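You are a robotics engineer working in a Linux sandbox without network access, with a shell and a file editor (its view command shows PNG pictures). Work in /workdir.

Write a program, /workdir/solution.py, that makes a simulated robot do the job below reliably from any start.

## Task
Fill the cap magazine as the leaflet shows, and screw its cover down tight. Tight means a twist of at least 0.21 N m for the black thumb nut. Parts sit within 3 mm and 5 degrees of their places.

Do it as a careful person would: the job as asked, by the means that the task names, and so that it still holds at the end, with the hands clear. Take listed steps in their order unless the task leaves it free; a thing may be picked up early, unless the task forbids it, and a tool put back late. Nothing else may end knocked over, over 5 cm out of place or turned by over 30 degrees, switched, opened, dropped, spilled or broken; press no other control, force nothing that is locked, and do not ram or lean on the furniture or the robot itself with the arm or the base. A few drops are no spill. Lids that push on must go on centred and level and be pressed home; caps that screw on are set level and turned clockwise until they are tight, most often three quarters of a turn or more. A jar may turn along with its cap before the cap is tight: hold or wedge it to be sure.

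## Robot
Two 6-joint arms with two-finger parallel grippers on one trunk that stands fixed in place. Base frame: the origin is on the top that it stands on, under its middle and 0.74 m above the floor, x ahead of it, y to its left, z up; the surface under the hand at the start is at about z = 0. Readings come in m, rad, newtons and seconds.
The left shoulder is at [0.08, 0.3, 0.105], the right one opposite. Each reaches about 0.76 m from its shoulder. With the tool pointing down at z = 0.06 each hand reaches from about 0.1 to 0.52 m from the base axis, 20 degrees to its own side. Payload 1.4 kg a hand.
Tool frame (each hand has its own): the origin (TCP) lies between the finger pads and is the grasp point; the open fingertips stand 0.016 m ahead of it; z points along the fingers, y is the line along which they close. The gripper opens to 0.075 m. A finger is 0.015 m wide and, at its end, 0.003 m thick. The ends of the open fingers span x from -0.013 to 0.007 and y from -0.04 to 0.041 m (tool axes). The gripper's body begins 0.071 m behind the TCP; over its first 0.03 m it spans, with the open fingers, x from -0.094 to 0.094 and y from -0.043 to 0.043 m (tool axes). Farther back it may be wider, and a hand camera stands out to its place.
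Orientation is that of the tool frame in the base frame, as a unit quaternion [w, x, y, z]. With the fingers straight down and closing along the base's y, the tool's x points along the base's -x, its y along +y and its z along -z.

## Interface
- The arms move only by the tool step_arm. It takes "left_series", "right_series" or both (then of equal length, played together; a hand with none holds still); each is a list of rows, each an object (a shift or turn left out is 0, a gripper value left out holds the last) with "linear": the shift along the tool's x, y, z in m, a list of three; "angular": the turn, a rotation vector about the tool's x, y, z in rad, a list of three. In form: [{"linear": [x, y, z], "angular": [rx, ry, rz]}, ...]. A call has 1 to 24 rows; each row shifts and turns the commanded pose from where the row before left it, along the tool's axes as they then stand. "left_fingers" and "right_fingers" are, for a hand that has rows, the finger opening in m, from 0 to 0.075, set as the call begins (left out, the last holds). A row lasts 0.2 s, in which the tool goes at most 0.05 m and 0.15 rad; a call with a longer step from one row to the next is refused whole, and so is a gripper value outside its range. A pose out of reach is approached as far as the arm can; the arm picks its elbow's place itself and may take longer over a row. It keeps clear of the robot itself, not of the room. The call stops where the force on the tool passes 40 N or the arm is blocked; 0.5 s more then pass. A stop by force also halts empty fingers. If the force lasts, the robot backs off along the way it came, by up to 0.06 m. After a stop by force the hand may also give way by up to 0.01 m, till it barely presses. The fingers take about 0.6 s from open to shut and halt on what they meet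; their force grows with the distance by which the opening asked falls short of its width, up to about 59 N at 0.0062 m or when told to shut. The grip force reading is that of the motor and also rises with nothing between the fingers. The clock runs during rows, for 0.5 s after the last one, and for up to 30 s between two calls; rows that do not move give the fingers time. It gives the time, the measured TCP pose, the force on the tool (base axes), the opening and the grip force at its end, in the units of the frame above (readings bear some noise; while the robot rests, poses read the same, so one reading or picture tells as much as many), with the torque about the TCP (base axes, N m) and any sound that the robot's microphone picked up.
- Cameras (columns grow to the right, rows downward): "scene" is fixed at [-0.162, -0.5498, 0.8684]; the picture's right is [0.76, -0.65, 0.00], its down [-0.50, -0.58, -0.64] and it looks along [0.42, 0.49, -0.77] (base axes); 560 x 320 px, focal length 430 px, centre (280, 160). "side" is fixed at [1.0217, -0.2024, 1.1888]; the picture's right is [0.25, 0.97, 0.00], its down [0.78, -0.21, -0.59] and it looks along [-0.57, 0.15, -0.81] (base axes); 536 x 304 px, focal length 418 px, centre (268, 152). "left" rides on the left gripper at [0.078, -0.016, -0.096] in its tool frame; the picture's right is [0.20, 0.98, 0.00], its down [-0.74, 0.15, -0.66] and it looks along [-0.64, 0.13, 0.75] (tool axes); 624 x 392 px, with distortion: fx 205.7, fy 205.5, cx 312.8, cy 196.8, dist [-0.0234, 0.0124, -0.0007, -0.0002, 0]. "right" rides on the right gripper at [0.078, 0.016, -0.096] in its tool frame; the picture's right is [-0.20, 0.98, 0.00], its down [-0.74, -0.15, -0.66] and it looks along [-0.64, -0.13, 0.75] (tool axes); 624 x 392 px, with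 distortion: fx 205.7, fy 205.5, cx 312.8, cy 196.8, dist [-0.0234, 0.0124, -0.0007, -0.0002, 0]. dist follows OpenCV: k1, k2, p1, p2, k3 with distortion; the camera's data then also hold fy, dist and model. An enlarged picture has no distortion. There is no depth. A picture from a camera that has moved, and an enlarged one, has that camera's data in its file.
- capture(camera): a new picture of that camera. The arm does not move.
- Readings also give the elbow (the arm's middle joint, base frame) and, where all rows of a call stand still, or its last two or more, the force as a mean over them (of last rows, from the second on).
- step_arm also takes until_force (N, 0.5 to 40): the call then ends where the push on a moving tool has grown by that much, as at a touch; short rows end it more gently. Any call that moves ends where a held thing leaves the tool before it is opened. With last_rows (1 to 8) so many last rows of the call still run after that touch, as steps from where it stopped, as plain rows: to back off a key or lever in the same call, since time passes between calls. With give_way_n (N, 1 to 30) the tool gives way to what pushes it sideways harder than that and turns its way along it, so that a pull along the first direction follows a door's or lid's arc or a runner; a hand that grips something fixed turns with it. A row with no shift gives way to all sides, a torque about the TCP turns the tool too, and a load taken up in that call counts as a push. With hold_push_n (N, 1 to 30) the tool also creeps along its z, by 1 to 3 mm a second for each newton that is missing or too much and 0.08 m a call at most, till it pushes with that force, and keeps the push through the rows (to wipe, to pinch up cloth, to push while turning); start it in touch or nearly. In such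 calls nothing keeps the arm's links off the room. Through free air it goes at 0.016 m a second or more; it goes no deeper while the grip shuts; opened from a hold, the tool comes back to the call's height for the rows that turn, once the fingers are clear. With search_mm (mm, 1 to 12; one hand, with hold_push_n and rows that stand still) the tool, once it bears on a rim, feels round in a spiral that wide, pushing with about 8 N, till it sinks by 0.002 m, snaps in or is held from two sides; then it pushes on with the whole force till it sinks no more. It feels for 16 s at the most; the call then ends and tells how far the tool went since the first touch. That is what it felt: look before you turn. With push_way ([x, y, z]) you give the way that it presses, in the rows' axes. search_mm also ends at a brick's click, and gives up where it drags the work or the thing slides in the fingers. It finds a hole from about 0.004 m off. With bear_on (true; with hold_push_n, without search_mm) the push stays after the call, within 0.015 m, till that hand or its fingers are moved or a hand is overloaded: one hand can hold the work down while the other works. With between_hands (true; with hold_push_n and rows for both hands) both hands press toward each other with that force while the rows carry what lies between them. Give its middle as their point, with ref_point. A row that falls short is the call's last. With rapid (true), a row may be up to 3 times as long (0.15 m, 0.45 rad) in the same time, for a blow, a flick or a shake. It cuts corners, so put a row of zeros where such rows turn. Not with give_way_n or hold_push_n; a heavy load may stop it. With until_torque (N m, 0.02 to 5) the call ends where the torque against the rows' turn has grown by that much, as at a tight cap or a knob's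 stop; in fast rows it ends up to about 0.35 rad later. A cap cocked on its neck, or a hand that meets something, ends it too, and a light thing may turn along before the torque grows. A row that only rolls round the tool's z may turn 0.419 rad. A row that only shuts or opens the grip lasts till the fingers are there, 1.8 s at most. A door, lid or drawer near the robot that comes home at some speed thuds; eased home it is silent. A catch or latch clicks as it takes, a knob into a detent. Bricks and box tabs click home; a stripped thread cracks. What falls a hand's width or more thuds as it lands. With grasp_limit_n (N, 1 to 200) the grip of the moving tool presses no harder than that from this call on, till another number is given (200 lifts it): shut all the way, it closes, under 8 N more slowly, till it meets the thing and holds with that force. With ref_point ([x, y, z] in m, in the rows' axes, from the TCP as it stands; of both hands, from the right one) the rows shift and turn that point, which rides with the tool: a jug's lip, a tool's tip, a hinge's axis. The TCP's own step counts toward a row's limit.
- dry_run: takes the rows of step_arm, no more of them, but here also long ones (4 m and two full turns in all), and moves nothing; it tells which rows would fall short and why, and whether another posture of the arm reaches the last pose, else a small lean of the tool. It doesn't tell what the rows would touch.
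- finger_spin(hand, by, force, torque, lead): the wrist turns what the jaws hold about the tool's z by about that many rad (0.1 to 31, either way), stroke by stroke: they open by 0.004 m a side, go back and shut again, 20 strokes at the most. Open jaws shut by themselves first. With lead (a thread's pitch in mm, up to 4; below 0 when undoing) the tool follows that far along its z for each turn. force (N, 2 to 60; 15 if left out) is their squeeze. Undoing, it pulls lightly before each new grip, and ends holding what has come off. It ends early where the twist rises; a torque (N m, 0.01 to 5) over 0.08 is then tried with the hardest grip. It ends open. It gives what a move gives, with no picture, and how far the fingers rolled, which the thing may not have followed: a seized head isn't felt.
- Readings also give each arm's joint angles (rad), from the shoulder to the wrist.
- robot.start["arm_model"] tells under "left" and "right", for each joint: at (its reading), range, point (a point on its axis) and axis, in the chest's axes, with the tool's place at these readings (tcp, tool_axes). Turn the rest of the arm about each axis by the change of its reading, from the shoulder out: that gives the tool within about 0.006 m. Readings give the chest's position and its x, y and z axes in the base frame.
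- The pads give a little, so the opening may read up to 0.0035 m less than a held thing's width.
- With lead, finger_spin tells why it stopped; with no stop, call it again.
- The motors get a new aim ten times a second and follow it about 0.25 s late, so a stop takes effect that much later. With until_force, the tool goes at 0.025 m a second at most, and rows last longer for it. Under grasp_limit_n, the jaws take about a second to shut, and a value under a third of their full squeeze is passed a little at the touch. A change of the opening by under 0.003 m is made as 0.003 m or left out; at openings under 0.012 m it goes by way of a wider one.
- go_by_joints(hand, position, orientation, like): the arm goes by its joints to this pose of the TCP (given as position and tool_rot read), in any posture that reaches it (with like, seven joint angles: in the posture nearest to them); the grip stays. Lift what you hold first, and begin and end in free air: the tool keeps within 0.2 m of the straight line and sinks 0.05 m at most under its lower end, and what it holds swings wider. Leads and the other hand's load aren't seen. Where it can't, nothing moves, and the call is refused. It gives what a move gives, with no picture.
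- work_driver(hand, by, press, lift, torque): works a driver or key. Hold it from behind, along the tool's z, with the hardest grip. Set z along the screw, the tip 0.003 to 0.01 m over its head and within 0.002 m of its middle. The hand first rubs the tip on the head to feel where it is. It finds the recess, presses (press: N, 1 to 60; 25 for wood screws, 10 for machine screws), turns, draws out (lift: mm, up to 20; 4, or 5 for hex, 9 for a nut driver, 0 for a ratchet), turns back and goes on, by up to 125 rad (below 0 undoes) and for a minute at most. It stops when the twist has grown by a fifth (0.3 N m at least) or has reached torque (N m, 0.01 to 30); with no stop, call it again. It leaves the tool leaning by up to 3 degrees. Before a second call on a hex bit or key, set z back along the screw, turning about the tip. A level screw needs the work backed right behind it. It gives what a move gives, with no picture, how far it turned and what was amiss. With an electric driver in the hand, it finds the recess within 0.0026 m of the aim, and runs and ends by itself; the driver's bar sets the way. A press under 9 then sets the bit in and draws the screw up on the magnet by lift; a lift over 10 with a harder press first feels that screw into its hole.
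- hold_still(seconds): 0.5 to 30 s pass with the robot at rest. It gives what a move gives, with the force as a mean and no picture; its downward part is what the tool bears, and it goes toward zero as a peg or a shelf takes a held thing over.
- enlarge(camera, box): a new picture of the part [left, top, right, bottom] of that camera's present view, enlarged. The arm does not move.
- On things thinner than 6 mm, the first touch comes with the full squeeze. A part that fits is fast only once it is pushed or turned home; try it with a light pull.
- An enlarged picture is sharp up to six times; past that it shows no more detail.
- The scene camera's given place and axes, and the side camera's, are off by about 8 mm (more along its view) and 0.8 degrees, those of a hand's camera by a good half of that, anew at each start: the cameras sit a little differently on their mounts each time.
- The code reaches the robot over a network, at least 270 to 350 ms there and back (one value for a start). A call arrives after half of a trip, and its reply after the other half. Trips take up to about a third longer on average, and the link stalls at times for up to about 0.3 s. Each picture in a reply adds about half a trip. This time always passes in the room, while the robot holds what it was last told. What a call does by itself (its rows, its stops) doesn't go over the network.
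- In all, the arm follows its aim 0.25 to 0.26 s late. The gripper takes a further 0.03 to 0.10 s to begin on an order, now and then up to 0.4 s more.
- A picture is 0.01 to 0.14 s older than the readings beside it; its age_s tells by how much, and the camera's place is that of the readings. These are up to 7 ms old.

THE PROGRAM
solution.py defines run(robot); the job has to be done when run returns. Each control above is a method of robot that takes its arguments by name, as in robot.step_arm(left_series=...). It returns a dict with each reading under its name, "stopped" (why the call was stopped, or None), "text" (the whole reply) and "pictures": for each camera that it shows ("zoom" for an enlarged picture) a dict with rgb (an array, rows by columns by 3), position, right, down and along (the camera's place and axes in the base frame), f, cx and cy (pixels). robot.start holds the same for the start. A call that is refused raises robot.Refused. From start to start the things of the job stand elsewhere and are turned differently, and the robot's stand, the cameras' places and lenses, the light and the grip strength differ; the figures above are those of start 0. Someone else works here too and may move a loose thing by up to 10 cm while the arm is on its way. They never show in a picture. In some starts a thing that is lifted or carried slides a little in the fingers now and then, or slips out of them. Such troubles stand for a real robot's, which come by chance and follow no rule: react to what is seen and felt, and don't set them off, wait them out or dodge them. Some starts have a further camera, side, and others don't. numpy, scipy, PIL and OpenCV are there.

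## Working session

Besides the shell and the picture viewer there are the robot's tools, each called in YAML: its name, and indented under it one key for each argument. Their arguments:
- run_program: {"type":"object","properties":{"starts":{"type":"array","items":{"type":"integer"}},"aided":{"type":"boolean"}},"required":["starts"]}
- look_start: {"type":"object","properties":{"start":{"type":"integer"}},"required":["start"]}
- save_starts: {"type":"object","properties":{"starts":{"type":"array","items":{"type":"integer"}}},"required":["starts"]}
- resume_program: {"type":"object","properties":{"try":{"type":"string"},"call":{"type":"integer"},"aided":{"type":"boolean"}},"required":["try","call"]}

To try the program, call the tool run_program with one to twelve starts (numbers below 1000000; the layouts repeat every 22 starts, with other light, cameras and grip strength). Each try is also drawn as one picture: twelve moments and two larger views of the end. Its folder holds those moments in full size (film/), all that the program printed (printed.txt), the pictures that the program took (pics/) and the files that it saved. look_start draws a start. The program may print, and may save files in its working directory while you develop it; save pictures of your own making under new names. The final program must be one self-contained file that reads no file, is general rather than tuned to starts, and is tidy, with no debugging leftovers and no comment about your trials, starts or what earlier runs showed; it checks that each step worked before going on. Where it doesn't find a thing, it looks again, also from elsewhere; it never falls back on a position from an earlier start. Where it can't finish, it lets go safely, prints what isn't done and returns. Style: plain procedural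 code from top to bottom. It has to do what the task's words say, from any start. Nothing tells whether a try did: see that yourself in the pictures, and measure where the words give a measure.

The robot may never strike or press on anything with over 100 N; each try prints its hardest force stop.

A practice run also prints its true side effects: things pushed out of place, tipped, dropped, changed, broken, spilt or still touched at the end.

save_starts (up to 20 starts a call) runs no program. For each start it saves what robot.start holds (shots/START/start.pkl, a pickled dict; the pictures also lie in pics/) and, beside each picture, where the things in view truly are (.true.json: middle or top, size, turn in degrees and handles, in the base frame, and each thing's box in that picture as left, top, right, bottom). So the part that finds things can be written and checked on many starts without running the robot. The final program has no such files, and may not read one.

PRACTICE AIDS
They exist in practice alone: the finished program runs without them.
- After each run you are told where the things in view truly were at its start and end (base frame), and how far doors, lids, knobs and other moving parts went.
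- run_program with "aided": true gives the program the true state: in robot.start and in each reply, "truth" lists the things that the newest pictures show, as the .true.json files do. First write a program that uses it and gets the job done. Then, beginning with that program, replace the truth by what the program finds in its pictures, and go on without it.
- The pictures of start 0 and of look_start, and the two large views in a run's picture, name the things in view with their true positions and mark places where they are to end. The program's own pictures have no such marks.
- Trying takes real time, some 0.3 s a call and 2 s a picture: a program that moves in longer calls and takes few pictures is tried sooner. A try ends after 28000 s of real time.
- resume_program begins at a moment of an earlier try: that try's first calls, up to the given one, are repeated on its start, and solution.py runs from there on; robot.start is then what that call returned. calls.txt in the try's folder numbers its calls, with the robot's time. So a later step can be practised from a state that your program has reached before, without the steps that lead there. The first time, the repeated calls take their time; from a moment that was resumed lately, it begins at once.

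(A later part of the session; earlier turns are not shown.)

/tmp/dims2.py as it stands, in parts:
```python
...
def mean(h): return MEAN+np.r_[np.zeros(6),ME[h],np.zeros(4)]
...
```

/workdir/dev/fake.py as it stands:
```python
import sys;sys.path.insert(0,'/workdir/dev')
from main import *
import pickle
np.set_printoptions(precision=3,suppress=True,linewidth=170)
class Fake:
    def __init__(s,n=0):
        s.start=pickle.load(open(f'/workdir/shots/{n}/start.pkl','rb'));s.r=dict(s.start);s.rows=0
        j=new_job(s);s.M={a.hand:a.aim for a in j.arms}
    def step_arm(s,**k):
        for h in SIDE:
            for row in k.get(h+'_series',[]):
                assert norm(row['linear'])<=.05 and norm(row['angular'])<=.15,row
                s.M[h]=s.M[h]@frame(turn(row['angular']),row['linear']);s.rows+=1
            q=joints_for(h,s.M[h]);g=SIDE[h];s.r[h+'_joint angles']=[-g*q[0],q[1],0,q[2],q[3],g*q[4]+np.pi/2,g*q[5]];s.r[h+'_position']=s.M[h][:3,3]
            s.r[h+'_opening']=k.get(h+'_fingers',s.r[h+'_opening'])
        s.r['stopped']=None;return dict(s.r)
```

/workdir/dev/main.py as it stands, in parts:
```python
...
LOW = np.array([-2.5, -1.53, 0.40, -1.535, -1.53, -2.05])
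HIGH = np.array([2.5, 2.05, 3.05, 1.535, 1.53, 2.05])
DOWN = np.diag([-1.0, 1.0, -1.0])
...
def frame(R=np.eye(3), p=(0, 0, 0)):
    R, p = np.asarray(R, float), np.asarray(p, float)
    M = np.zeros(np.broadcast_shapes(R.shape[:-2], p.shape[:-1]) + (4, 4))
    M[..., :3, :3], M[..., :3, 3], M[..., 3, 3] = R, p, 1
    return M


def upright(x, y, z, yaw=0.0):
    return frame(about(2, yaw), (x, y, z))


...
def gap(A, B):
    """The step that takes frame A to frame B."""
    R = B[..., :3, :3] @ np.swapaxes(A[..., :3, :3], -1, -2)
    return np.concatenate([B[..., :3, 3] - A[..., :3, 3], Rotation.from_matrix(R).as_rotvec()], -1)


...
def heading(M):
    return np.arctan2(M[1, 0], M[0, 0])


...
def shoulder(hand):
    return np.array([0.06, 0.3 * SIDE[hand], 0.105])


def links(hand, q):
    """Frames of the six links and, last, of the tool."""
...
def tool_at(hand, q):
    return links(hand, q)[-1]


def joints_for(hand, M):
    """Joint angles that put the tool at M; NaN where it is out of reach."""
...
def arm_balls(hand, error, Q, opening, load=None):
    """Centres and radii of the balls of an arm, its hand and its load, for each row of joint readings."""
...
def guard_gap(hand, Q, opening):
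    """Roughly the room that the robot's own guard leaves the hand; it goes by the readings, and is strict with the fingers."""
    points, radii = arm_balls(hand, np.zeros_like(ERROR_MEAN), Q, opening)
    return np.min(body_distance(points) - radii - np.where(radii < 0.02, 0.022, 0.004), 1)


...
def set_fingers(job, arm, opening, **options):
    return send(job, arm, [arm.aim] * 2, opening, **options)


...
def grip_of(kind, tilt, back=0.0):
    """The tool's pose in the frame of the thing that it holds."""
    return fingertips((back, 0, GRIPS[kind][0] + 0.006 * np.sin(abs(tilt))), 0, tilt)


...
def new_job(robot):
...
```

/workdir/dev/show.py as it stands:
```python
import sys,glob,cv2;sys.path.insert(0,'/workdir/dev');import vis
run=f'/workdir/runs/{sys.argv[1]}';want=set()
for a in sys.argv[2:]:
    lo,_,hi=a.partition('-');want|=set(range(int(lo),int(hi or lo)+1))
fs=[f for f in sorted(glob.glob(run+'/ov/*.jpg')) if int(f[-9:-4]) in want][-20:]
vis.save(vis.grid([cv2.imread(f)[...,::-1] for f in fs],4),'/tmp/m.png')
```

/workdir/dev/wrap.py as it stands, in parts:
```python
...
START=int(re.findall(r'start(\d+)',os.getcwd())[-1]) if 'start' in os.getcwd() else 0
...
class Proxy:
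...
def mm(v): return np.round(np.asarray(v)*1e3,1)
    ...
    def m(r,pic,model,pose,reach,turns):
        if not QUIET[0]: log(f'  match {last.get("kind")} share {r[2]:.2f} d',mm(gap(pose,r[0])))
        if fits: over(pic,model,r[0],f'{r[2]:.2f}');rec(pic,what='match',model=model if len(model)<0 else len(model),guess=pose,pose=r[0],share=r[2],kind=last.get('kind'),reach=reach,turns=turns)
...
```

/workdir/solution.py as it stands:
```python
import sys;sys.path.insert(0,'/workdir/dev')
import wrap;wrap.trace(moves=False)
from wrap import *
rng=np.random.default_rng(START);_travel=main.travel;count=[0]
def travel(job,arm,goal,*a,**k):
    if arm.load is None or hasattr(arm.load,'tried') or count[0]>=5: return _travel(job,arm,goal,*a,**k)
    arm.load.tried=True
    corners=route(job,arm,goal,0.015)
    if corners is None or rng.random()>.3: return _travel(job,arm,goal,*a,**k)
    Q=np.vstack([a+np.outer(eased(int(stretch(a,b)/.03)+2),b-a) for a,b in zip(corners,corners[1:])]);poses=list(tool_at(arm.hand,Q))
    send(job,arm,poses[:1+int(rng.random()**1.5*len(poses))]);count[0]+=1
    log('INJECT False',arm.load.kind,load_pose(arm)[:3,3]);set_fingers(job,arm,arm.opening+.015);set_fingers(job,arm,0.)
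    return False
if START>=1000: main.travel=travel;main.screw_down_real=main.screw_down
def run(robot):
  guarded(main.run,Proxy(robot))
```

```bash
cd /workdir && sed -n 1,8p runs/030_start34/out.txt | cut -c1-250; sed -n 36,50p runs/030_start34/out.txt | cut -c1-250; grep -h "REACH" runs/0{26,27,28,29,30}_start*/out.txt | cut -c1-200 | sed 's/.*(row [0-9]*: //' | cut -d';' -f1 | sort | uniq -c; grep -c REACH runs/0{26,27,28,29,30}_start*/out.txt | grep -v ':0'; cat dev/fake2.py | head -60
```

```text
[243 237] SURVEY common [-8.5 -1.7] blue 5/5; cover 1/7; dome 7/5; dome 2/4; dome 5/4; dome 2/4; flat 1/4; nut 2/4; flat 2/6; flat 3/3; flat 1/4; flat 3/3; green 1/1; dome 127/2; nut 2/2 | {} mag [(array([ 0.243, -0.051]), np.float64(-0.007))] edges 
[243 237] CHECKPOINT survey 243
[246 251]   match blue share 0.89 d [ -0.6  -1.2   0.   -2.8   2.7 -43.2]
[248 253]   match blue share 0.88 d [ 0.  -0.8 -0.2 -0.1  1.4  0.4]
[254 260]   load blue ok=True share 0.89 p [ 5.5  0.  34.5] up [-0.277  0.    -0.961] open 23.1
[254 260] pick blue True open 23.1 left 0.75 16 [0.35 0.37]
[255 263] STOP step_arm stopped in row 6 (left hand): the held thing left the tool; the commanded pose is now the measured one
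[255 263]   travel FAILED left (array([-0.987,  0.164,  1.621,  1.06 , -0.052, -0.175]), None)
[312 338] line_up [-0.3 -0.7 45.8 -1.6 -1.2 -1. ]
[321 352]    steps [ 1.1 -0.4 43.4] -1N [ 0.1 -0. 35. ] -2N [ 0.1 -0.1 27.8] -1N [ 0.7 -0.6 22.8] -1N [ 0.4 -0.4 15.1] -1N [ 0.6 -0.5 7.5] 0N [ 0.6 -0.5 1.4] -0N [ 0.2 -0.8 -0.5] 2N [ 0.7 -0.8 -0.8] 4N
[321 352] push_home True [  0.7  -0.8  -0.8 -21.9  -9.2  -0.4] F [-0.3, -2.1, 3.7]
[326 357]   match magazine share 0.92 d [-0.3  0.6 -0.3  1.5  4.7  4.6]
[327 357]   match green share 0.87 d [ 1.8  0.1 -0.  -0.4 -1.6  1.6]
[327 357] SEATED green True
[327 357] FIT green True 2
[327 357] CHECKPOINT 2 327
[328 364] REACH left hand out of reach, approached as far as the arm can row 17 (row 17: the arm would meet the robot's body; short by 0.008 m and 0.035 rad)
[328 364]   travel FAILED left (array([-0.337,  0.096,  2.294,  1.378,  0.002, -0.033]), 0.032)
[328 364] pick dome False open 32.3 left 0.19 36 [0.126 0.279]
[328 364] FIND AGAIN dome [0.146 0.268 0.057] lacking False [array([0.436, 0.096]), array([ 0.117, -0.054]), array([0.207, 0.179]), array([ 0.129, -0.115]), array([0.126, 0.279])]
[329 366] REACH left hand out of reach, approached as far as the arm can row 1 (row 1: the arm would meet the robot's body; short by 0.016 m and 0.07 rad)
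[329 366]   travel FAILED left (array([-0.337,  0.096,  2.294,  1.378,  0.002, -0.033]), 0.032)
[329 366] pick dome False open 32.3 left 0.17 36 [0.126 0.279]
      2 joint 4 at its end (1 is at the shoulder)
      1 joint 6 at its end (1 is at the shoulder)
     24 the arm would meet the robot's body
runs/027_start1/out.txt:3
runs/027_start18/out.txt:3
runs/027_start7/out.txt:5
runs/029_start19/out.txt:1
runs/029_start5/out.txt:1
runs/030_start1021/out.txt:1
runs/030_start23/out.txt:1
runs/030_start34/out.txt:12
from fake import *
import kin,json
def truth(n):
    T={}
    import glob
    for f in glob.glob(f'/workdir/shots/{n%22}/pics/*.true.json'):
        d=json.load(open(f))
        for t in (d if isinstance(d,list) else d['things']): T[t['name'],tuple(t['centre'])]=t
    K={'blue drum':'blue','green drum':'green','domed weld cap':'dome','flat weld cap':'flat','clear magazine cover':'cover','black thumb nut':'nut','leaflet':'leaflet'}
    return [(K[t['name']],np.array(t['centre']),t['yaw']) for t in T.values() if t['name'] in K]grep: runs/026_start*/out.txt: No such file or directory
grep: runs/026_start*/out.txt: No such file or directory
```

```bash
cd /workdir && ls runs/00[5-9]* | head -40; grep -l dry_run -r runs --include=*.py | head; grep -c dry_run runs/*/calls.txt | grep -v ':0' | head
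```

```text
runs/005_start0:
calls.txt
film
film.png
pics
printed.txt
solution.py

runs/006_start0:
calls.txt
disc.pkl
errm.pkl
film
film.png
log.pkl
pics
printed.txt
sfm.pkl
solution.py

runs/006_start1:
calls.txt
disc.pkl
errm.pkl
film
film.png
log.pkl
pics
printed.txt
sfm.pkl
solution.py

runs/006_start19:
calls.txt
disc.pkl
errm.pkl
film
film.png
log.pkl
pics
runs/026_start0/solution.py
runs/026_start3/solution.py
runs/026_start1/solution.py
runs/026_start2/solution.py
runs/025_start14/solution.py
runs/004_start4/solution.py
runs/004_start4/calls.txt:1
runs/025_start14/calls.txt:260
runs/026_start0/calls.txt:450
runs/026_start1/calls.txt:450
runs/026_start2/calls.txt:450
runs/026_start3/calls.txt:450
```

```bash
cd /workdir && cat runs/026_start0/solution.py; ls runs/026_start0; ls /tmp/*.py
```

```text
import sys;sys.path.insert(0,'/workdir/dev')
from wrap import *
def run(robot):
    job=new_job(Proxy(robot));arm=job.arms[0];out=[]
    set_fingers(job,arm,[0.032,0.032,0.045,0.075][START%4])
    rng=np.random.default_rng([0,1,2,0][START%4])
    A=SimpleNamespace(hand='left',error=np.zeros(21));S=shoulder('left')
    while len(out)<450:
        tilt=rng.choice(np.radians([0,8,-8,16,-16,23,-23]));yaw=rng.uniform(-np.pi,np.pi);z=rng.uniform(.0,.045)
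        if rng.random()<.6: p=upright(*S[:2],0,rng.uniform(-1.5,1.5))@upright(rng.uniform(.075,.17),0,z,yaw)
        else: p=upright(0,0,0,rng.uniform(-.6,1.6))@upright(rng.uniform(.085,.17),0,z,yaw)
        M=p@grip_of('dome',tilt);q=joints_for('left',M)
        if not np.all((q>LOW)&(q<HIGH)): continue
        P,R=arm_balls(A,q,0.032);x,y,zz=P[6:].T
        g=np.min(np.array([distance_to(P[6:],*S[:2],0,0,.05,.14),distance_to(P[6:],0,0,0,0,.05,.045),np.hypot(x+.15*zz,y)-.035])-R[6:])
        if not 0<g<.06 or (g>.035 and rng.random()<.6): continue
        via=joints_for('left',upright(*S[:2],0,q[0])@frame(DOWN,(0.2,0,.08)));via[5]=q[5]/2
        poses=np.array([arm.aim,*tool_at('left',np.vstack([np.linspace(arm.q,via*(.3,1,1,1,1,1),3)[1:],np.linspace(via*(.3,1,1,1,1,1),q,5)[1:]]))])
        rows=[{'linear':s[:3].tolist(),'angular':s[3:].tolist()} for s in gap(np.eye(4),inv(poses[:-1])@poses[1:])]
        try: t=robot.dry_run(left_series=rows)['text']
        except robot.Refused as e: t='REFUSED '+str(e)
        out.append((q,M,t))
    pickle.dump(out,open('dry.pkl','wb'))
calls.txt
dry.pkl
film
film.png
pics
printed.txt
solution.py
/tmp/a.py
/tmp/b.py
/tmp/ba.py
/tmp/c.py
/tmp/d.py
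/tmp/d2.py
/tmp/dims.py
/tmp/dims2.py
/tmp/e.py
/tmp/f.py
/tmp/f2.py
/tmp/fallen.py
/tmp/k.py
/tmp/lay.py
/tmp/mont.py
/tmp/o.py
/tmp/o2.py
/tmp/s.py
/tmp/t.py
/tmp/t2.py
/tmp/t3.py
/tmp/t4.py
/tmp/t5.py
/tmp/t6.py
/tmp/t7.py
/tmp/t8.py
/tmp/v.py
/tmp/z.py
```

```bash
cd /workdir && cat > solution.py <<'EOF'
import sys;sys.path.insert(0,'/workdir/dev')
from wrap import *
def run(robot):
    job=new_job(Proxy(robot));arm=job.arms[0];out=[]
    set_fingers(job,arm,0.032)
    rng=np.random.default_rng(START)
    S=shoulder('left');E=np.zeros(21)
    while len(out)<350:
        tilt=np.radians(rng.uniform(-60,60));yaw=rng.uniform(-np.pi,np.pi);z=rng.uniform(.0,.045)
        if START%2: p=upright(*S[:2],0,rng.uniform(-1.5,1.5))@upright(rng.uniform(.055,.14),0,z,yaw)
        else: p=upright(0.126+rng.uniform(-.01,.015),0.279+rng.uniform(-.01,.01),z,yaw)
        M=p@grip_of('dome',tilt);q=joints_for('left',M)
        if not np.all((q>LOW)&(q<HIGH)): continue
        g=guard_gap('left',q[None],0.032)[0]
        if not -.025<g<.03: continue
        via=joints_for('left',upright(*S[:2],0,q[0])@frame(DOWN,(0.2,0,.08)));via[5]=q[5]/2
        poses=np.array([arm.aim,*tool_at('left',np.vstack([np.linspace(arm.q,via*(.3,1,1,1,1,1),3)[1:],np.linspace(via*(.3,1,1,1,1,1),q,5)[1:]]))])
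        rows=[{'linear':s[:3].tolist(),'angular':s[3:].tolist()} for s in gap(np.eye(4),inv(poses[:-1])@poses[1:])]
        try: t=robot.dry_run(left_series=rows)['text']
        except robot.Refused as e: t='REFUSED '+str(e)
        out.append((q,M,t,p,tilt))
    pickle.dump(out,open('dry.pkl','wb'))
EOF
```

```text
(no output)
```

run_program:
  starts: [0,1]

```text
start 0: the program ran to its end; ended at 114 s after 351 calls; force stops 0; side effects: none; picture: runs/031_start0/film.png
truly, at the start (base frame, m): blue drum middle [0.191, 0.221, 0.015], turned 70.0 degrees; domed weld cap middle [0.518, 0.323, 0.011], turned 180.0 degrees; domed weld cap middle [0.525, 0.225, 0.011], turned -154.0 degrees; domed weld cap middle [0.198, 0.128, 0.011], turned 166.0 degrees; domed weld cap middle [0.361, 0.38, 0.011], turned -142.0 degrees; domed weld cap middle [0.528, 0.076, 0.011], turned -11.0 degrees; green drum middle [0.135, -0.068, 0.015], turned -99.0 degrees; flat weld cap middle [0.286, -0.199, 0.011], turned 97.0 degrees; flat weld cap middle [0.377, -0.412, 0.011], turned -137.0 degrees; flat weld cap middle [0.524, -0.354, 0.011], turned 76.0 degrees; flat weld cap middle [0.149, -0.183, 0.011], turned -4.0 degrees; clear magazine cover middle [0.443, 0.005, 0.013], turned -89.0 degrees; black thumb nut middle [0.237, -0.383, 0.008], turned 175.0 degrees; black thumb nut middle [0.291, -0.269, 0.008], turned 102.0 degrees; leaflet middle [0.654, -0.025, 0.133], turned -90.0 degrees
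truly, at the end (base frame, m): blue drum middle [0.191, 0.221, 0.015], turned 70.0 degrees; domed weld cap middle [0.518, 0.323, 0.011], turned 180.0 degrees; domed weld cap middle [0.525, 0.225, 0.011], turned -154.0 degrees; domed weld cap middle [0.198, 0.128, 0.011], turned 166.0 degrees; domed weld cap middle [0.361, 0.38, 0.011], turned -142.0 degrees; domed weld cap middle [0.528, 0.076, 0.011], turned -11.0 degrees; green drum middle [0.135, -0.068, 0.015], turned -99.0 degrees; flat weld cap middle [0.286, -0.199, 0.011], turned 97.0 degrees; flat weld cap middle [0.377, -0.412, 0.011], turned -137.0 degrees; flat weld cap middle [0.524, -0.354, 0.011], turned 76.0 degrees; flat weld cap middle [0.149, -0.183, 0.011], turned -4.0 degrees; clear magazine cover middle [0.443, 0.005, 0.013], turned -89.0 degrees; black thumb nut middle [0.237, -0.383, 0.008], turned 175.0 degrees; black thumb nut middle [0.291, -0.269, 0.008], turned 102.0 degrees; leaflet middle [0.654, -0.025, 0.133], turned -90.0 degrees

start 1: the program ran to its end; ended at 132 s after 351 calls; force stops 0; side effects: none; picture: runs/031_start1/film.png
truly, at the start (base frame, m): blue drum middle [0.181, 0.193, 0.015], turned -162.0 degrees; domed weld cap middle [0.225, 0.299, 0.011], turned 21.0 degrees; domed weld cap middle [0.586, 0.302, 0.011], turned -163.0 degrees; domed weld cap middle [0.152, 0.088, 0.011], turned -30.0 degrees; domed weld cap middle [0.511, 0.207, 0.011], turned -179.0 degrees; domed weld cap middle [0.506, 0.338, 0.011], turned 121.0 degrees; green drum middle [0.218, -0.239, 0.015], turned -87.0 degrees; flat weld cap middle [0.297, -0.279, 0.011], turned 109.0 degrees; flat weld cap middle [0.149, -0.026, 0.011], turned -82.0 degrees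; flat weld cap middle [0.382, -0.434, 0.011], turned -132.0 degrees; flat weld cap middle [0.447, -0.35, 0.011], turned 72.0 degrees; flat weld cap middle [0.1, 0.006, 0.011], turned -159.0 degrees; clear magazine cover middle [0.464, 0.017, 0.013], turned -82.0 degrees; black thumb nut middle [0.227, -0.371, 0.008], turned -93.0 degrees; black thumb nut middle [0.311, -0.374, 0.008], turned 63.0 degrees; leaflet middle [0.654, 0.0, 0.133], turned -92.0 degrees
truly, at the end (base frame, m): blue drum middle [0.181, 0.193, 0.015], turned -162.0 degrees; domed weld cap middle [0.225, 0.299, 0.011], turned 21.0 degrees; domed weld cap middle [0.586, 0.302, 0.011], turned -163.0 degrees; domed weld cap middle [0.152, 0.088, 0.011], turned -30.0 degrees; domed weld cap middle [0.511, 0.207, 0.011], turned -179.0 degrees; domed weld cap middle [0.506, 0.338, 0.011], turned 121.0 degrees; green drum middle [0.218, -0.239, 0.015], turned -87.0 degrees; flat weld cap middle [0.297, -0.279, 0.011], turned 109.0 degrees; flat weld cap middle [0.149, -0.026, 0.011], turned -82.0 degrees; flat weld cap middle [0.382, -0.434, 0.011], turned -132.0 degrees; flat weld cap middle [0.447, -0.35, 0.011], turned 72.0 degrees; flat weld cap middle [0.1, 0.006, 0.011], turned -159.0 degrees; clear magazine cover middle [0.464, 0.017, 0.013], turned -82.0 degrees; black thumb nut middle [0.227, -0.371, 0.008], turned -93.0 degrees; black thumb nut middle [0.311, -0.374, 0.008], turned 63.0 degrees; leaflet middle [0.654, 0.0, 0.133], turned -92.0 degrees
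```

```bash
cd /workdir && cat > /tmp/g.py <<'EOF'
import sys;sys.path.insert(0,'/workdir/dev')
from wrap import *
D=[d for s in (0,1) for d in pickle.load(open(f'/workdir/runs/031_start{s}/dry.pkl','rb'))]
import collections
print(collections.Counter(re.sub(r'[0-9.]+','#',d[2])[:110] for d in D).most_common(4))
ok=np.array(['row 6' not in d[2] and 'REFUSED' not in d[2] for d in D]);Q=np.array([d[0] for d in D])
E=np.zeros(21)
g=guard_gap('left',Q,.032)
P,R=arm_balls('left',E,Q,.032)
F=links('left',Q)[1]
L=np.einsum('nij,nkj->nki',inv(F),np.concatenate([P,np.ones(P.shape[:2]+(1,))],2))[:,6:,:3]
up=(np.hypot(np.hypot(L[...,0],L[...,1]),np.maximum(0,np.maximum(-L[...,2],L[...,2]-.264)))-R[6:]).min(1)
print(ok.mean())
print('rows g, cols up')
gb=np.arange(-.025,.031,.005);ub=np.arange(0,.1,.008)
print('      ',' '.join(f'{u*1e3:7.0f}' for u in ub))
for a in gb: print(f'{a*1e3:6.0f}',' '.join((lambda m:f'{ok[m].sum():3d}/{m.sum():<3d}')((g>=a)&(g<a+.005)&(up>=u)&((up<u+.008)|(u>.09))) for u in ub))
T=np.degrees([d[4] for d in D]);n=350
for i in range(n):
    if ok[i] and D[i][3][2,3]<.012: print(np.round(D[i][3][:3,3],3),round(np.degrees(heading(D[i][3]))),round(T[i]),Q[i],mm(g[i]),mm(up[i]))
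EOF
python3 /tmp/g.py | head -60
```

```text
[('every row is in reach', 298), ("left hand would fall short: row # (row #: the arm would meet the robot's body; short by # m and # rad; no clea", 287), ("left hand would fall short: row #, # (row #: the arm would meet the robot's body; short by # m and # rad; no c", 115)]
0.59
rows g, cols up
             0       8      16      24      32      40      48      56      64      72      80      88      96
   -25   7/7    10/10   12/23   11/35    1/14    5/13    0/1     0/1     0/1     0/0     0/0     0/0     0/0  
   -20   5/5    13/13    9/16    8/29    2/16    6/17    2/7     0/1     1/2     0/0     0/0     0/0     0/0  
   -15   5/5     6/6     4/14    9/15    9/35    4/12    4/10    0/1     0/1     0/0     0/1     0/0     0/0  
   -10   3/3     2/5     5/13    9/16    7/18    5/21    7/13    0/5     0/1     1/2     0/1     0/0     0/0  
    -5   0/0     0/1     1/11   14/27    3/6    15/23   10/12   11/11    0/1     1/2     1/1     0/0     0/0  
     0   0/0     0/1     0/2     3/7    12/12   11/11   10/10    9/9     3/4     2/2     1/1     3/3     0/0  
     5   0/0     0/0     0/1     4/6    12/12    5/5    10/10    8/8     3/3     1/1     0/0     0/0     0/0  
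    10   0/0     0/0     0/0     0/0     4/4     4/4     0/0     8/8     6/6     2/2     0/0     0/0     0/0  
    15   0/0     0/0     0/0     0/0     3/3     4/4     1/1    10/10    6/6     1/1     1/1     0/0     0/0  
    20   0/0     0/0     0/0     0/0     0/0     3/3     1/1     3/3     4/4     6/6     3/3     1/1     0/0  
    25   0/0     0/0     0/0     0/0     0/0     1/1     0/0     5/5     2/2     4/4     0/0     1/1     0/0  
    30   0/0     0/0     0/0     0/0     0/0     0/0     0/0     0/0     0/0     0/0     0/0     0/0     0/0  
[0.132 0.274 0.004] -49 -59 [-0.697  0.602  2.183  1.377  0.129 -0.079] 2.9 41.6
[0.14  0.271 0.009] 29 -58 [ 0.235  0.554  2.212  1.369 -0.225  0.145] 6.4 59.9
[0.136 0.269 0.007] 12 -51 [ 0.023  0.451  2.228  1.34  -0.149  0.122] 6.1 53.5
[0.13  0.285 0.01 ] 60 -57 [ 0.711  0.449  2.363  1.292 -0.276  0.187] -11.2 50.6
[0.119 0.272 0.001] 40 -35 [ 0.355  0.048  2.501  1.179 -0.191  0.279] -18.1 44.1
[0.12  0.285 0.004] 24 -47 [ 0.242  0.335  2.35   1.272 -0.13   0.121] -15.4 37.9
[0.138 0.288 0.004] 37 -58 [ 0.413  0.571  2.226  1.351 -0.203  0.127] 0.4 56.1
[0.134 0.285 0.01 ] 16 -53 [ 0.139  0.468  2.228  1.359 -0.115  0.088] 1.2 47.9
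[0.117 0.269 0.001] 56 -54 [ 0.637  0.397  2.454  1.208 -0.278  0.207] -20.4 44.9
[0.126 0.28  0.006] -20 -25 [-0.33  -0.068  2.444  1.193  0.01  -0.022] -22.8 7.6
[0.127 0.277 0.001] 21 -53 [ 0.17   0.468  2.283  1.298 -0.157  0.121] -6.6 48.1
[0.137 0.288 0.002] -101 -25 [-1.162 -0.272  2.624  1.162  0.241 -0.548] -21.0 27.4
[0.132 0.28  0.005] 59 -33 [ 0.595 -0.031  2.518  1.183 -0.227  0.369] -10.5 50.1
[0.13  0.278 0.007] -11 -41 [-0.223  0.265  2.301  1.283 -0.025  0.029] 4.8 32.9
[0.136 0.27  0.01 ] 56 -44 [ 0.559  0.183  2.446  1.23  -0.29   0.317] -3.8 59.3
[0.133 0.278 0.004] -73 -55 [-0.994  0.474  2.302  1.3    0.234 -0.17 ] -4.4 31.2
[0.137 0.273 0.001] 10 -29 [-0.024  0.056  2.4    1.179 -0.094  0.174] 5.5 38.6
[0.14  0.272 0.003] -24 -44 [-0.389  0.382  2.225  1.307  0.02  -0.021] 17.0 41.4
[0.136 0.283 0.009] 15 -45 [ 0.105  0.337  2.271  1.312 -0.111  0.112] 3.4 45.9
[0.124 0.28  0.011] -37 -29 [-0.531 -0.002  2.416  1.231  0.059 -0.107] -18.0 7.8
[0.123 0.284 0.008] -83 -21 [-1.015 -0.311  2.577  1.202  0.15  -0.417] -24.3 20.9
[0.132 0.289 0.01 ] 18 -37 [ 0.156  0.176  2.347  1.265 -0.094  0.123] -2.3 37.0
[0.124 0.289 0.005] -85 -17 [-0.977 -0.408  2.618  1.195  0.144 -0.489] -24.7 22.2
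[0.125 0.28  0.008] 10 -39 [ 0.033  0.193  2.359  1.26  -0.094  0.117] -6.6 34.9
[0.125 0.271 0.004] -67 -49 [-0.953  0.395  2.307  1.289  0.166 -0.145] -6.4 27.8
[0.136 0.287 0.009] -4 -53 [-0.1    0.5    2.188  1.376 -0.026  0.02 ] 10.2 45.2
[0.124 0.273 0.009] -25 -30 [-0.421  0.041  2.395  1.229  0.005 -0.009] -8.9 15.8
[0.127 0.276 0.008] -94 -12 [-1.029 -0.508  2.616  1.201  0.115 -0.598] -23.4 22.1
[0.131 0.278 0.006] -79 -37 [-1.034  0.092  2.446  1.213  0.207 -0.286] -8.2 20.6
[0.136 0.273 0.005] 53 -38 [ 0.504  0.099  2.467  1.195 -0.257  0.343] -3.9 59.2
[0.133 0.283 0.004] -72 -39 [-0.922  0.152  2.424  1.213  0.203 -0.261] -7.3 21.0
[0.139 0.289 0.01 ] 57 -53 [ 0.659  0.408  2.335  1.297 -0.269  0.209] -2.7 56.1
[0.128 0.279 0.008] -107 -54 [-1.477  0.353  2.465  1.231  0.313 -0.236] -22.1 17.9
[0.133 0.282 0.005] 9 -7 [-0.05  -0.427  2.567  1.129 -0.027  0.207] -24.3 20.1
[0.127 0.27  0.006] -18 -43 [-0.349  0.321  2.282  1.293 -0.023  0.024] 5.5 35.4
[0.12  0.28  0.009] 46 -41 [ 0.503  0.147  2.453  1.239 -0.2    0.232] -19.7 42.4
[0.126 0.283 0.001] -47 -28 [-0.618 -0.002  2.455  1.176  0.093 -0.174] -21.1 5.9
[0.135 0.284 0.004] 36 -35 [ 0.333  0.117  2.407  1.21  -0.164  0.237] -3.3 47.4
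[0.127 0.285 0.006] -9 -25 [-0.183 -0.053  2.439  1.196 -0.008  0.016] -18.8 11.6
[0.136 0.289 0.003] -48 -48 [-0.622  0.385  2.289  1.288  0.16  -0.147] -0.2 31.2
[0.138 0.278 0.008] -42 -42 [-0.585  0.303  2.277  1.296  0.105 -0.116] 6.5 31.2
[0.138 0.288 0.01 ] 37 -24 [ 0.325 -0.105  2.457  1.195 -0.132  0.297] -1.2 46.7
[0.129 0.276 0.008] -41 -47 [-0.599  0.364  2.274  1.314  0.086 -0.082] 0.0 30.2
[0.13  0.285 0.006] -67 -60 [-0.907  0.563  2.272  1.335  0.22  -0.13 ] -8.5 31.5
```

```bash
cd /workdir && sed -i "s/ok=np.array(\['row 6' not in d\[2\] and 'REFUSED' not in d\[2\] for d in D\])/ok=np.array(['every row' in d[2] for d in D])/" /tmp/g.py && python3 /tmp/g.py | sed -n 2,16p; python3 /tmp/g.py | tail -n +17 | awk '$1<"[0.130"' | head -20
```

```text
0.4257142857142857
rows g, cols up
             0       8      16      24      32      40      48      56      64      72      80      88      96
   -25   0/7     0/10    0/23    0/35    0/14    2/13    0/1     0/1     0/1     0/0     0/0     0/0     0/0  
   -20   0/5     0/13    0/16    2/29    2/16    6/17    2/7     0/1     0/2     0/0     0/0     0/0     0/0  
   -15   0/5     0/6     0/14    7/15    8/35    3/12    4/10    0/1     0/1     0/0     0/1     0/0     0/0  
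   -10   0/3     0/5     0/13    6/16    7/18    5/21    7/13    0/5     0/1     1/2     0/1     0/0     0/0  
    -5   0/0     0/1     1/11   13/27    3/6    15/23   10/12   11/11    0/1     1/2     1/1     0/0     0/0  
     0   0/0     0/1     0/2     3/7    12/12   11/11   10/10    9/9     3/4     2/2     1/1     3/3     0/0  
     5   0/0     0/0     0/1     4/6    12/12    5/5    10/10    8/8     3/3     1/1     0/0     0/0     0/0  
    10   0/0     0/0     0/0     0/0     4/4     4/4     0/0     8/8     6/6     2/2     0/0     0/0     0/0  
    15   0/0     0/0     0/0     0/0     3/3     4/4     1/1    10/10    6/6     1/1     1/1     0/0     0/0  
    20   0/0     0/0     0/0     0/0     0/0     3/3     1/1     3/3     4/4     6/6     3/3     1/1     0/0  
    25   0/0     0/0     0/0     0/0     0/0     1/1     0/0     5/5     2/2     4/4     0/0     1/1     0/0  
    30   0/0     0/0     0/0     0/0     0/0     0/0     0/0     0/0     0/0     0/0     0/0     0/0     0/0  
[0.13  0.285 0.01 ] 60 -57 [ 0.711  0.449  2.363  1.292 -0.276  0.187] -11.2 50.6
[0.119 0.272 0.001] 40 -35 [ 0.355  0.048  2.501  1.179 -0.191  0.279] -18.1 44.1
[0.12  0.285 0.004] 24 -47 [ 0.242  0.335  2.35   1.272 -0.13   0.121] -15.4 37.9
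[0.117 0.269 0.001] 56 -54 [ 0.637  0.397  2.454  1.208 -0.278  0.207] -20.4 44.9
[0.127 0.277 0.001] 21 -53 [ 0.17   0.468  2.283  1.298 -0.157  0.121] -6.6 48.1
[0.13  0.278 0.007] -11 -41 [-0.223  0.265  2.301  1.283 -0.025  0.029] 4.8 32.9
[0.125 0.28  0.008] 10 -39 [ 0.033  0.193  2.359  1.26  -0.094  0.117] -6.6 34.9
[0.125 0.271 0.004] -67 -49 [-0.953  0.395  2.307  1.289  0.166 -0.145] -6.4 27.8
[0.127 0.27  0.006] -18 -43 [-0.349  0.321  2.282  1.293 -0.023  0.024] 5.5 35.4
[0.12  0.28  0.009] 46 -41 [ 0.503  0.147  2.453  1.239 -0.2    0.232] -19.7 42.4
[0.129 0.276 0.008] -41 -47 [-0.599  0.364  2.274  1.314  0.086 -0.082] 0.0 30.2
[0.13  0.285 0.006] -67 -60 [-0.907  0.563  2.272  1.335  0.22  -0.13 ] -8.5 31.5
[0.126 0.277 0.012] -8 -59 [-0.199  0.575  2.185  1.409 -0.048  0.029] 1.5 44.5
[0.129 0.288 0.012] 12 -57 [ 0.099  0.532  2.212  1.388 -0.091  0.06 ] -2.1 45.3
[0.119 0.272 0.005] 8 -47 [-0.021  0.348  2.325  1.285 -0.121  0.113] -10.6 39.7
```

```bash
cd /workdir && grep -v "steps\|  load\|push_home\|line_up\|CHECKPOINT\|spin" runs/030_start38/out.txt | tail -32 | cut -c1-220; cat src/30_fit.py
```

```text
[587 638] TIPPING flat [ 0.357 -0.154  0.003] [0.793 0.018 0.61 ] None
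[589 643]   match flat share 0.95 d [ 1.7 -0.2  0.8 -1.1  0.4 -2.6]
[591 645]   match flat share 0.97 d [ 0.   0.3  0.4 -0.8  0.8 -6.3]
[596 651] pick flat True open 14.4 right 0.75 16 [ 0.303 -0.267]
[598 655]   match green share 0.89 d [-0.2  0.1 -0.2  0.4 -0.7  1.6]
[604 660]   match green share 0.90 d [ 0.2  0.  -0.5  0.1 -1.4  1. ]
[616 673]   match green share 0.86 d [ 0.3  0.1  0.   1.8 -0.9 -1.1]
[617 673]   match flat share 0.96 d [-0.6 -0.2  0.3  0.3  0.4 -1.5]
[617 673] SEATED flat True
[617 673] FIT flat True 9
[617 673] TIPPING flat [ 0.357 -0.154  0.003] [0.793 0.018 0.61 ] None
[619 677]   match flat share 0.97 d [-1.4  0.4  0.3  2.7  2.6  0.5]
[624 682]   match flat share 0.96 d [-1.2  0.4 -0.   1.2  2.7 -0.1]
[630 689] pick flat True open 14.4 right 0.7 16 [ 0.438 -0.032]
[632 692]   match green share 0.85 d [-0.5 -0.1 -0.4  1.3  0.3  4.2]
[638 698]   match green share 0.84 d [ 0.1 -0.2 -0.3  0.5  0.6  1.1]
[649 709]   match green share 0.85 d [ 0.3 -0.5 -0.4 -0.9  1.   2.1]
[650 709]   match flat share 0.98 d [-0.1  0.4  0.8  2.2  2.8  4.7]
[650 709] SEATED flat True
[650 709] FIT flat True 10
[650 709] TIPPING flat [ 0.357 -0.154  0.003] [0.793 0.018 0.61 ] None
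[652 714]   match flat share 0.91 d [ 0.   0.1  0.9  0.3 -0.1  0.6]
[655 717]   match flat share 0.91 d [-0.   0.4  0.5 -2.3  0.2 -1.7]
[659 722] pick flat True open 14.4 right 0.7 16 [ 0.27  -0.221]
[661 725]   match green share 0.89 d [-0.3 -0.1 -0.3  0.8 -1.1 -0.3]
[665 729]   match green share 0.81 d [ 1.2 -0.7 -0.5  1.7 -1.3 -6.3]
[677 742]   match green share 0.83 d [ 1.  -0.8 -0.2  1.4  0.3  3.9]
[678 742]   match flat share 0.95 d [ 0.3 -0.3  0.5  0.6  0.6 -0.9]
[678 742] SEATED flat True
[678 742] FIT flat True 11
[678 742] TIPPING flat [ 0.357 -0.154  0.003] [0.793 0.018 0.61 ] None
[678 742] FIT flat False 11
# ---------------------------------------------------------------- pictures and model fitting

def project(pic, points):
    """Pixels and depths of base-frame points in a picture."""
    C = pic['pose']
    Y = (np.asarray(points, float) - C[:3, 3]) @ C[:3, :3]
    depth = Y[..., 2]
    x, y = (np.clip(Y[..., k] / np.maximum(depth, 1e-4), -4, 4) for k in (0, 1))
    if 'dist' in pic:
        k1, k2, p1, p2, _ = pic['dist']
        r = x * x + y * y
        gain = 1 + k1 * r + k2 * r * r
        x, y = x * gain + 2 * p1 * x * y + p2 * (r + 2 * x * x), y * gain + p1 * (r + 2 * y * y) + 2 * p2 * x * y
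    return np.stack([pic['f'] * x + pic['cx'] - 0.5, pic.get('fy', pic['f']) * y + pic['cy'] - 0.5], -1), depth


def sample(image, pixels):
    pixels = np.asarray(pixels, np.float32)
    flat = pixels.reshape(len(pixels), -1, 2)
    values = cv2.remap(image, flat[..., 0], flat[..., 1], cv2.INTER_LINEAR)
    return values.reshape(pixels.shape[:-1] + image.shape[2:])


def in_view(pic, points):
    """Which points lie in the picture and are not hidden by the hand."""
    pixels, depth = project(pic, points)
    return (sample(pic['free'], pixels) > 0.99) & (depth > 0.02)


def showing(pic, model, pose):
    """Places, pixels and picture normals of the model's edges that show at this pose."""
    eye = carry(inv(pose), [pic['pose'][:3, 3]])[0]
    first, second = (np.sum(model[:, k:k + 3] * (eye - model[:, :3]), 1) > 0 for k in (6, 9))
    edges = model[(first != second) | (first & (model[:, 12] > 0))]
    if len(edges):
        edges = edges[in_view(pic, carry(pose, edges[:, :3]))]
    pixels = project(pic, carry(pose, edges[:, :3]))[0]
    along = unit(project(pic, carry(pose, edges[:, :3] + 1e-4 * edges[:, 3:6]))[0] - pixels)
    return edges[:, :3], pixels, along[:, ::-1] * (1, -1)


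def edge_image(pic):
    """Brightness and two colour differences; colour counts more, as grain and shadows have little of it."""
    if 'edges' not in pic:
        mix = np.array([[0.33, 0.33, 0.33], [1.0, -1.0, 0.0], [0.0, 1.0, -1.0]], np.float32)
        pic['edges'] = cv2.GaussianBlur(pic['rgb'].astype(np.float32) @ mix.T, (0, 0), 0.8)
    return pic['edges']


def nearest_edges(pic, pixels, normals, reach):
    """For each pixel the offset along its normal to the best edge within reach, and that edge's strength."""
    step = 0.5
    offsets = np.arange(-reach - 1.5, reach + 1.51, step)
    line = pixels[:, None] + offsets[:, None] * normals[:, None]
    tangents = normals[:, None, ::-1] * (1, -1)
    profile = sum(sample(edge_image(pic), line + k * tangents) for k in (-1.5, 0, 1.5)) / 3
    slope = np.linalg.norm(profile[:, 4:] - profile[:, :-4], axis=2) / (profile[..., 0].mean(1, keepdims=True) + 40)
    middle, offsets = slope[:, 1:-1], offsets[3:-3]
    peaks = middle * ((middle >= slope[:, :-2]) & (middle > slope[:, 2:]))
    best = np.argmax(np.minimum(peaks, 0.2 + 0.1 * peaks) * np.exp(-0.7 * (offsets / reach) ** 2), 1)
    rows = np.arange(len(best))
    before, top, after = (slope[rows, best + k] for k in range(3))
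    fine = np.clip(0.5 * (before - after) / np.minimum(before - 2 * top + after, -1e-6), -0.5, 0.5)
    return offsets[best] + step * fine, peaks[rows, best]


def slide(pic, model, poses, reach):
    """The best of the poses after sliding each across the view, by up to reach metres, onto strong edges."""
    scale = pic['f'] / max(project(pic, poses[0][:3, 3])[1], 0.03)
    coarse = max(1.0, reach * scale / 22)
    n = int(reach * scale / coarse) + 1
    small = cv2.resize(edge_image(pic), None, fx=1 / coarse, fy=1 / coarse, interpolation=cv2.INTER_AREA)
    level = cv2.blur(small[..., 0], (5, 5)) + 40
    across, down = (cv2.Sobel(small, -1, k, 1 - k) for k in (1, 0))
    xx, xy, yy = ((a * b) @ np.ones(3, np.float32) / (4 * level) ** 2 for a, b in ((across, across), (across, down), (down, down)))
    steep = [np.sqrt(np.clip(c * c * xx + 2 * c * s * xy + s * s * yy, 0, 0.05)) for c, s in ring(1, 0, n=16)[:8, :2].tolist()]
    maps = [np.pad(steep[k] - 0.6 * steep[k - 4], n + 1) for k in range(8)]
    best, found = -1.0, poses[0]
    for pose in poses:
        _, pixels, normals = showing(pic, model, pose)
        score = np.zeros((2 * n + 1, 2 * n + 1), np.float32)
        bins = np.round(np.arctan2(normals[:, 1], normals[:, 0]) * 8 / np.pi).astype(int) % 8
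        cells = np.clip(np.round((pixels + 0.5) / coarse + 0.5).astype(int), 0, small.shape[1::-1])
        for (u, v), k in zip(cells.tolist(), bins.tolist()):
            score += maps[k][v:v + 2 * n + 1, u:u + 2 * n + 1]
        score /= len(bins) + 10
        if score.max() > best:
            v, u = np.unravel_index(score.argmax(), score.shape)
            best, found = score.max(), shifted(pose, pic['pose'][:3, :2] @ (u - n, v - n) * coarse / scale)
    return found


def fit(pic, model, pose, spread, centre=None):
    """Fit a model's pose to a picture's edges. spread gives how far, per axis, the pose may be off centre.

    Returns the pose, the information matrix of the edges alone and the share of edge points that match.
    """
    centre = pose if centre is None else centre
    prior = np.diag(1 / np.square(spread))
    information, share = np.zeros((6, 6)), 0.0
    for reach in (8, 6, 4, 3, 2, 2):
        places, pixels, normals = showing(pic, model, pose)
        if len(places) < 20:
            return pose, information, 0.0
        offsets, strength = nearest_edges(pic, pixels, normals, reach)
        targets = pixels + offsets[:, None] * normals
        trust = np.clip((strength - 0.025) / 0.08, 0, 1) * min(1.0, 60 / len(places))
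        for width in (max(0.7, reach * 0.7), max(0.6, reach * 0.35), max(0.5, reach * 0.2)):
            points = carry(pose, places)
            now = project(pic, points)[0]
            miss = np.sum((targets - now) * normals, 1)
            slope = np.stack([np.sum((project(pic, points + 1e-5 * axis)[0] - now) * normals, 1) / 1e-5
                              for axis in np.eye(3)], 1)
            J = np.c_[slope, np.cross(points - pose[:3, 3], slope)]
            weight = trust / (1 + (miss / width) ** 2) ** 2 / width ** 2
            information = J.T @ (J * weight[:, None])
            pose = nudged(pose, np.linalg.solve(information + prior, J.T @ (weight * miss) + prior @ gap(pose, centre)))
        share = np.mean((np.abs(miss) < 1.2) & (strength > 0.04))
    return pose, information, share
```

```bash
cd /workdir && grep -n "SURVEY" runs/030_start38/out.txt | cut -c1-400; grep -v "steps\|  load\|push_home\|line_up\|CHECKPOINT\|spin" runs/030_start38/out.txt | grep -B12 -A14 -m1 "pick flat False" | cut -c1-200; python3 dev/show.py 030_start38 520-590 | tail -2
```

```text
1:[251 207] SURVEY common [-1.1  7.2] blue 9/5; cover 4/6; green 5/7; dome 6/4; dome 4/4; dome 6/5; flat 2/5; flat 4/4; flat 6/4; dome 10/2; dome 98/2; flat 3/1; nut 6/3; flat 6/5; nut 9/3 | {} mag [(array([0.296, 0.105]), np.float64(0.022))] edges [np.float64(-0.4399999999999995), np.float64(0.7900000000000016)]
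[485 484]   match dome share 0.92 d [ 1.4 -0.5  1.   4.9  3.8  3. ]
[485 484] SEATED dome True
[485 484] FIT dome True 7
[487 488]   match blue share 0.73 d [ 0.6  0.3 -0.4 -3.8 -0.  53.3]
[490 491]   match blue share 0.78 d [  0.   -0.1  -0.5  -4.1  -0.5 -40.8]
[492 494] TRUE_UP True blue -0.0234377963223249
[497 500]   match blue share 0.80 d [-0.1 -0.5 -0.2 -2.   0.5 75.2]
[499 502]   match blue share 0.73 d [ 0.1 -0.4 -0.4 -2.3 -0.5 52.3]
[503 505]   match blue share 0.78 d [ -0.1  -0.2  -0.1  -2.1   0.3 -60.1]
[507 511] TRUE_UP True blue 0.04401859993535773
[511 515]   match blue share 0.80 d [ -0.3  -0.1  -0.   -3.3   1.  -35.3]
[513 520]   match flat share 0.53 d [-0.7  0.1  0.2  5.2  1.8  0. ]
[513 520] pick flat False open 32.3 left 0.2 0 [0.364 0.098]
[516 522]   fallen flat guess [0.317 0.177 0.011] -> None share 0.51
[517 522]   fallen flat guess [0.358 0.207 0.011] -> None share 0.48
[518 522]   fallen flat guess [ 0.405 -0.045  0.011] -> (array([ 0.4  , -0.049,  0.014]), 135) share 0.71
[518 522] FIND AGAIN flat [0.367 0.1   0.063] lacking False [array([ 0.439, -0.032]), array([ 0.503, -0.069]), array([ 0.27 , -0.221]), array([ 0.302, -0.267]), array([ 0.4  , -0.058])]
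[518 522] TIPPING flat [ 0.4   -0.058  0.023] [-0.021  0.709 -0.705] ('left', array([ 0.188, -0.062,  0.008]), 91, np.float64(0.12))
[520 531]   fallen flat guess [ 0.4   -0.049  0.014] -> None share 0.54
[520 531] pick flat False open 32.0 left 0.12 111 [ 0.4   -0.058]
[525 543]   fallen flat guess [ 0.404 -0.056  0.011] -> (array([ 0.399, -0.06 ,  0.018]), 86) share 0.63
[525 543] FIND AGAIN flat [ 0.399 -0.04   0.065] lacking False [array([ 0.439, -0.032]), array([ 0.503, -0.069]), array([ 0.27 , -0.221]), array([ 0.302, -0.267]), array([ 0.4  , -0.071])]
[525 543] TIPPING flat [ 0.4   -0.071  0.017] [-0.023  0.997  0.07 ] ('left', array([ 0.329, -0.097,  0.008]), 90, np.float64(0.26))
[529 557]   fallen flat guess [ 0.399 -0.06   0.018] -> None share 0.61
[529 557] pick flat False open 32.0 left 0.26 70 [ 0.4   -0.071]
[534 569]   fallen flat guess [ 0.404 -0.058  0.012] -> None share 0.57
[535 569]   fallen flat guess [ 0.374 -0.121  0.012] -> None share 0.57
```

```bash
cd /workdir && cat dev/show.py; python3 dev/show.py 030_start38 510-536
```

```text
import sys,glob,cv2;sys.path.insert(0,'/workdir/dev');import vis
run=f'/workdir/runs/{sys.argv[1]}';want=set()
for a in sys.argv[2:]:
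    lo,_,hi=a.partition('-');want|=set(range(int(lo),int(hi or lo)+1))
fs=[f for f in sorted(glob.glob(run+'/ov/*.jpg')) if int(f[-9:-4]) in want][-20:]
vis.save(vis.grid([cv2.imread(f)[...,::-1] for f in fs],4),'/tmp/m.png')
```

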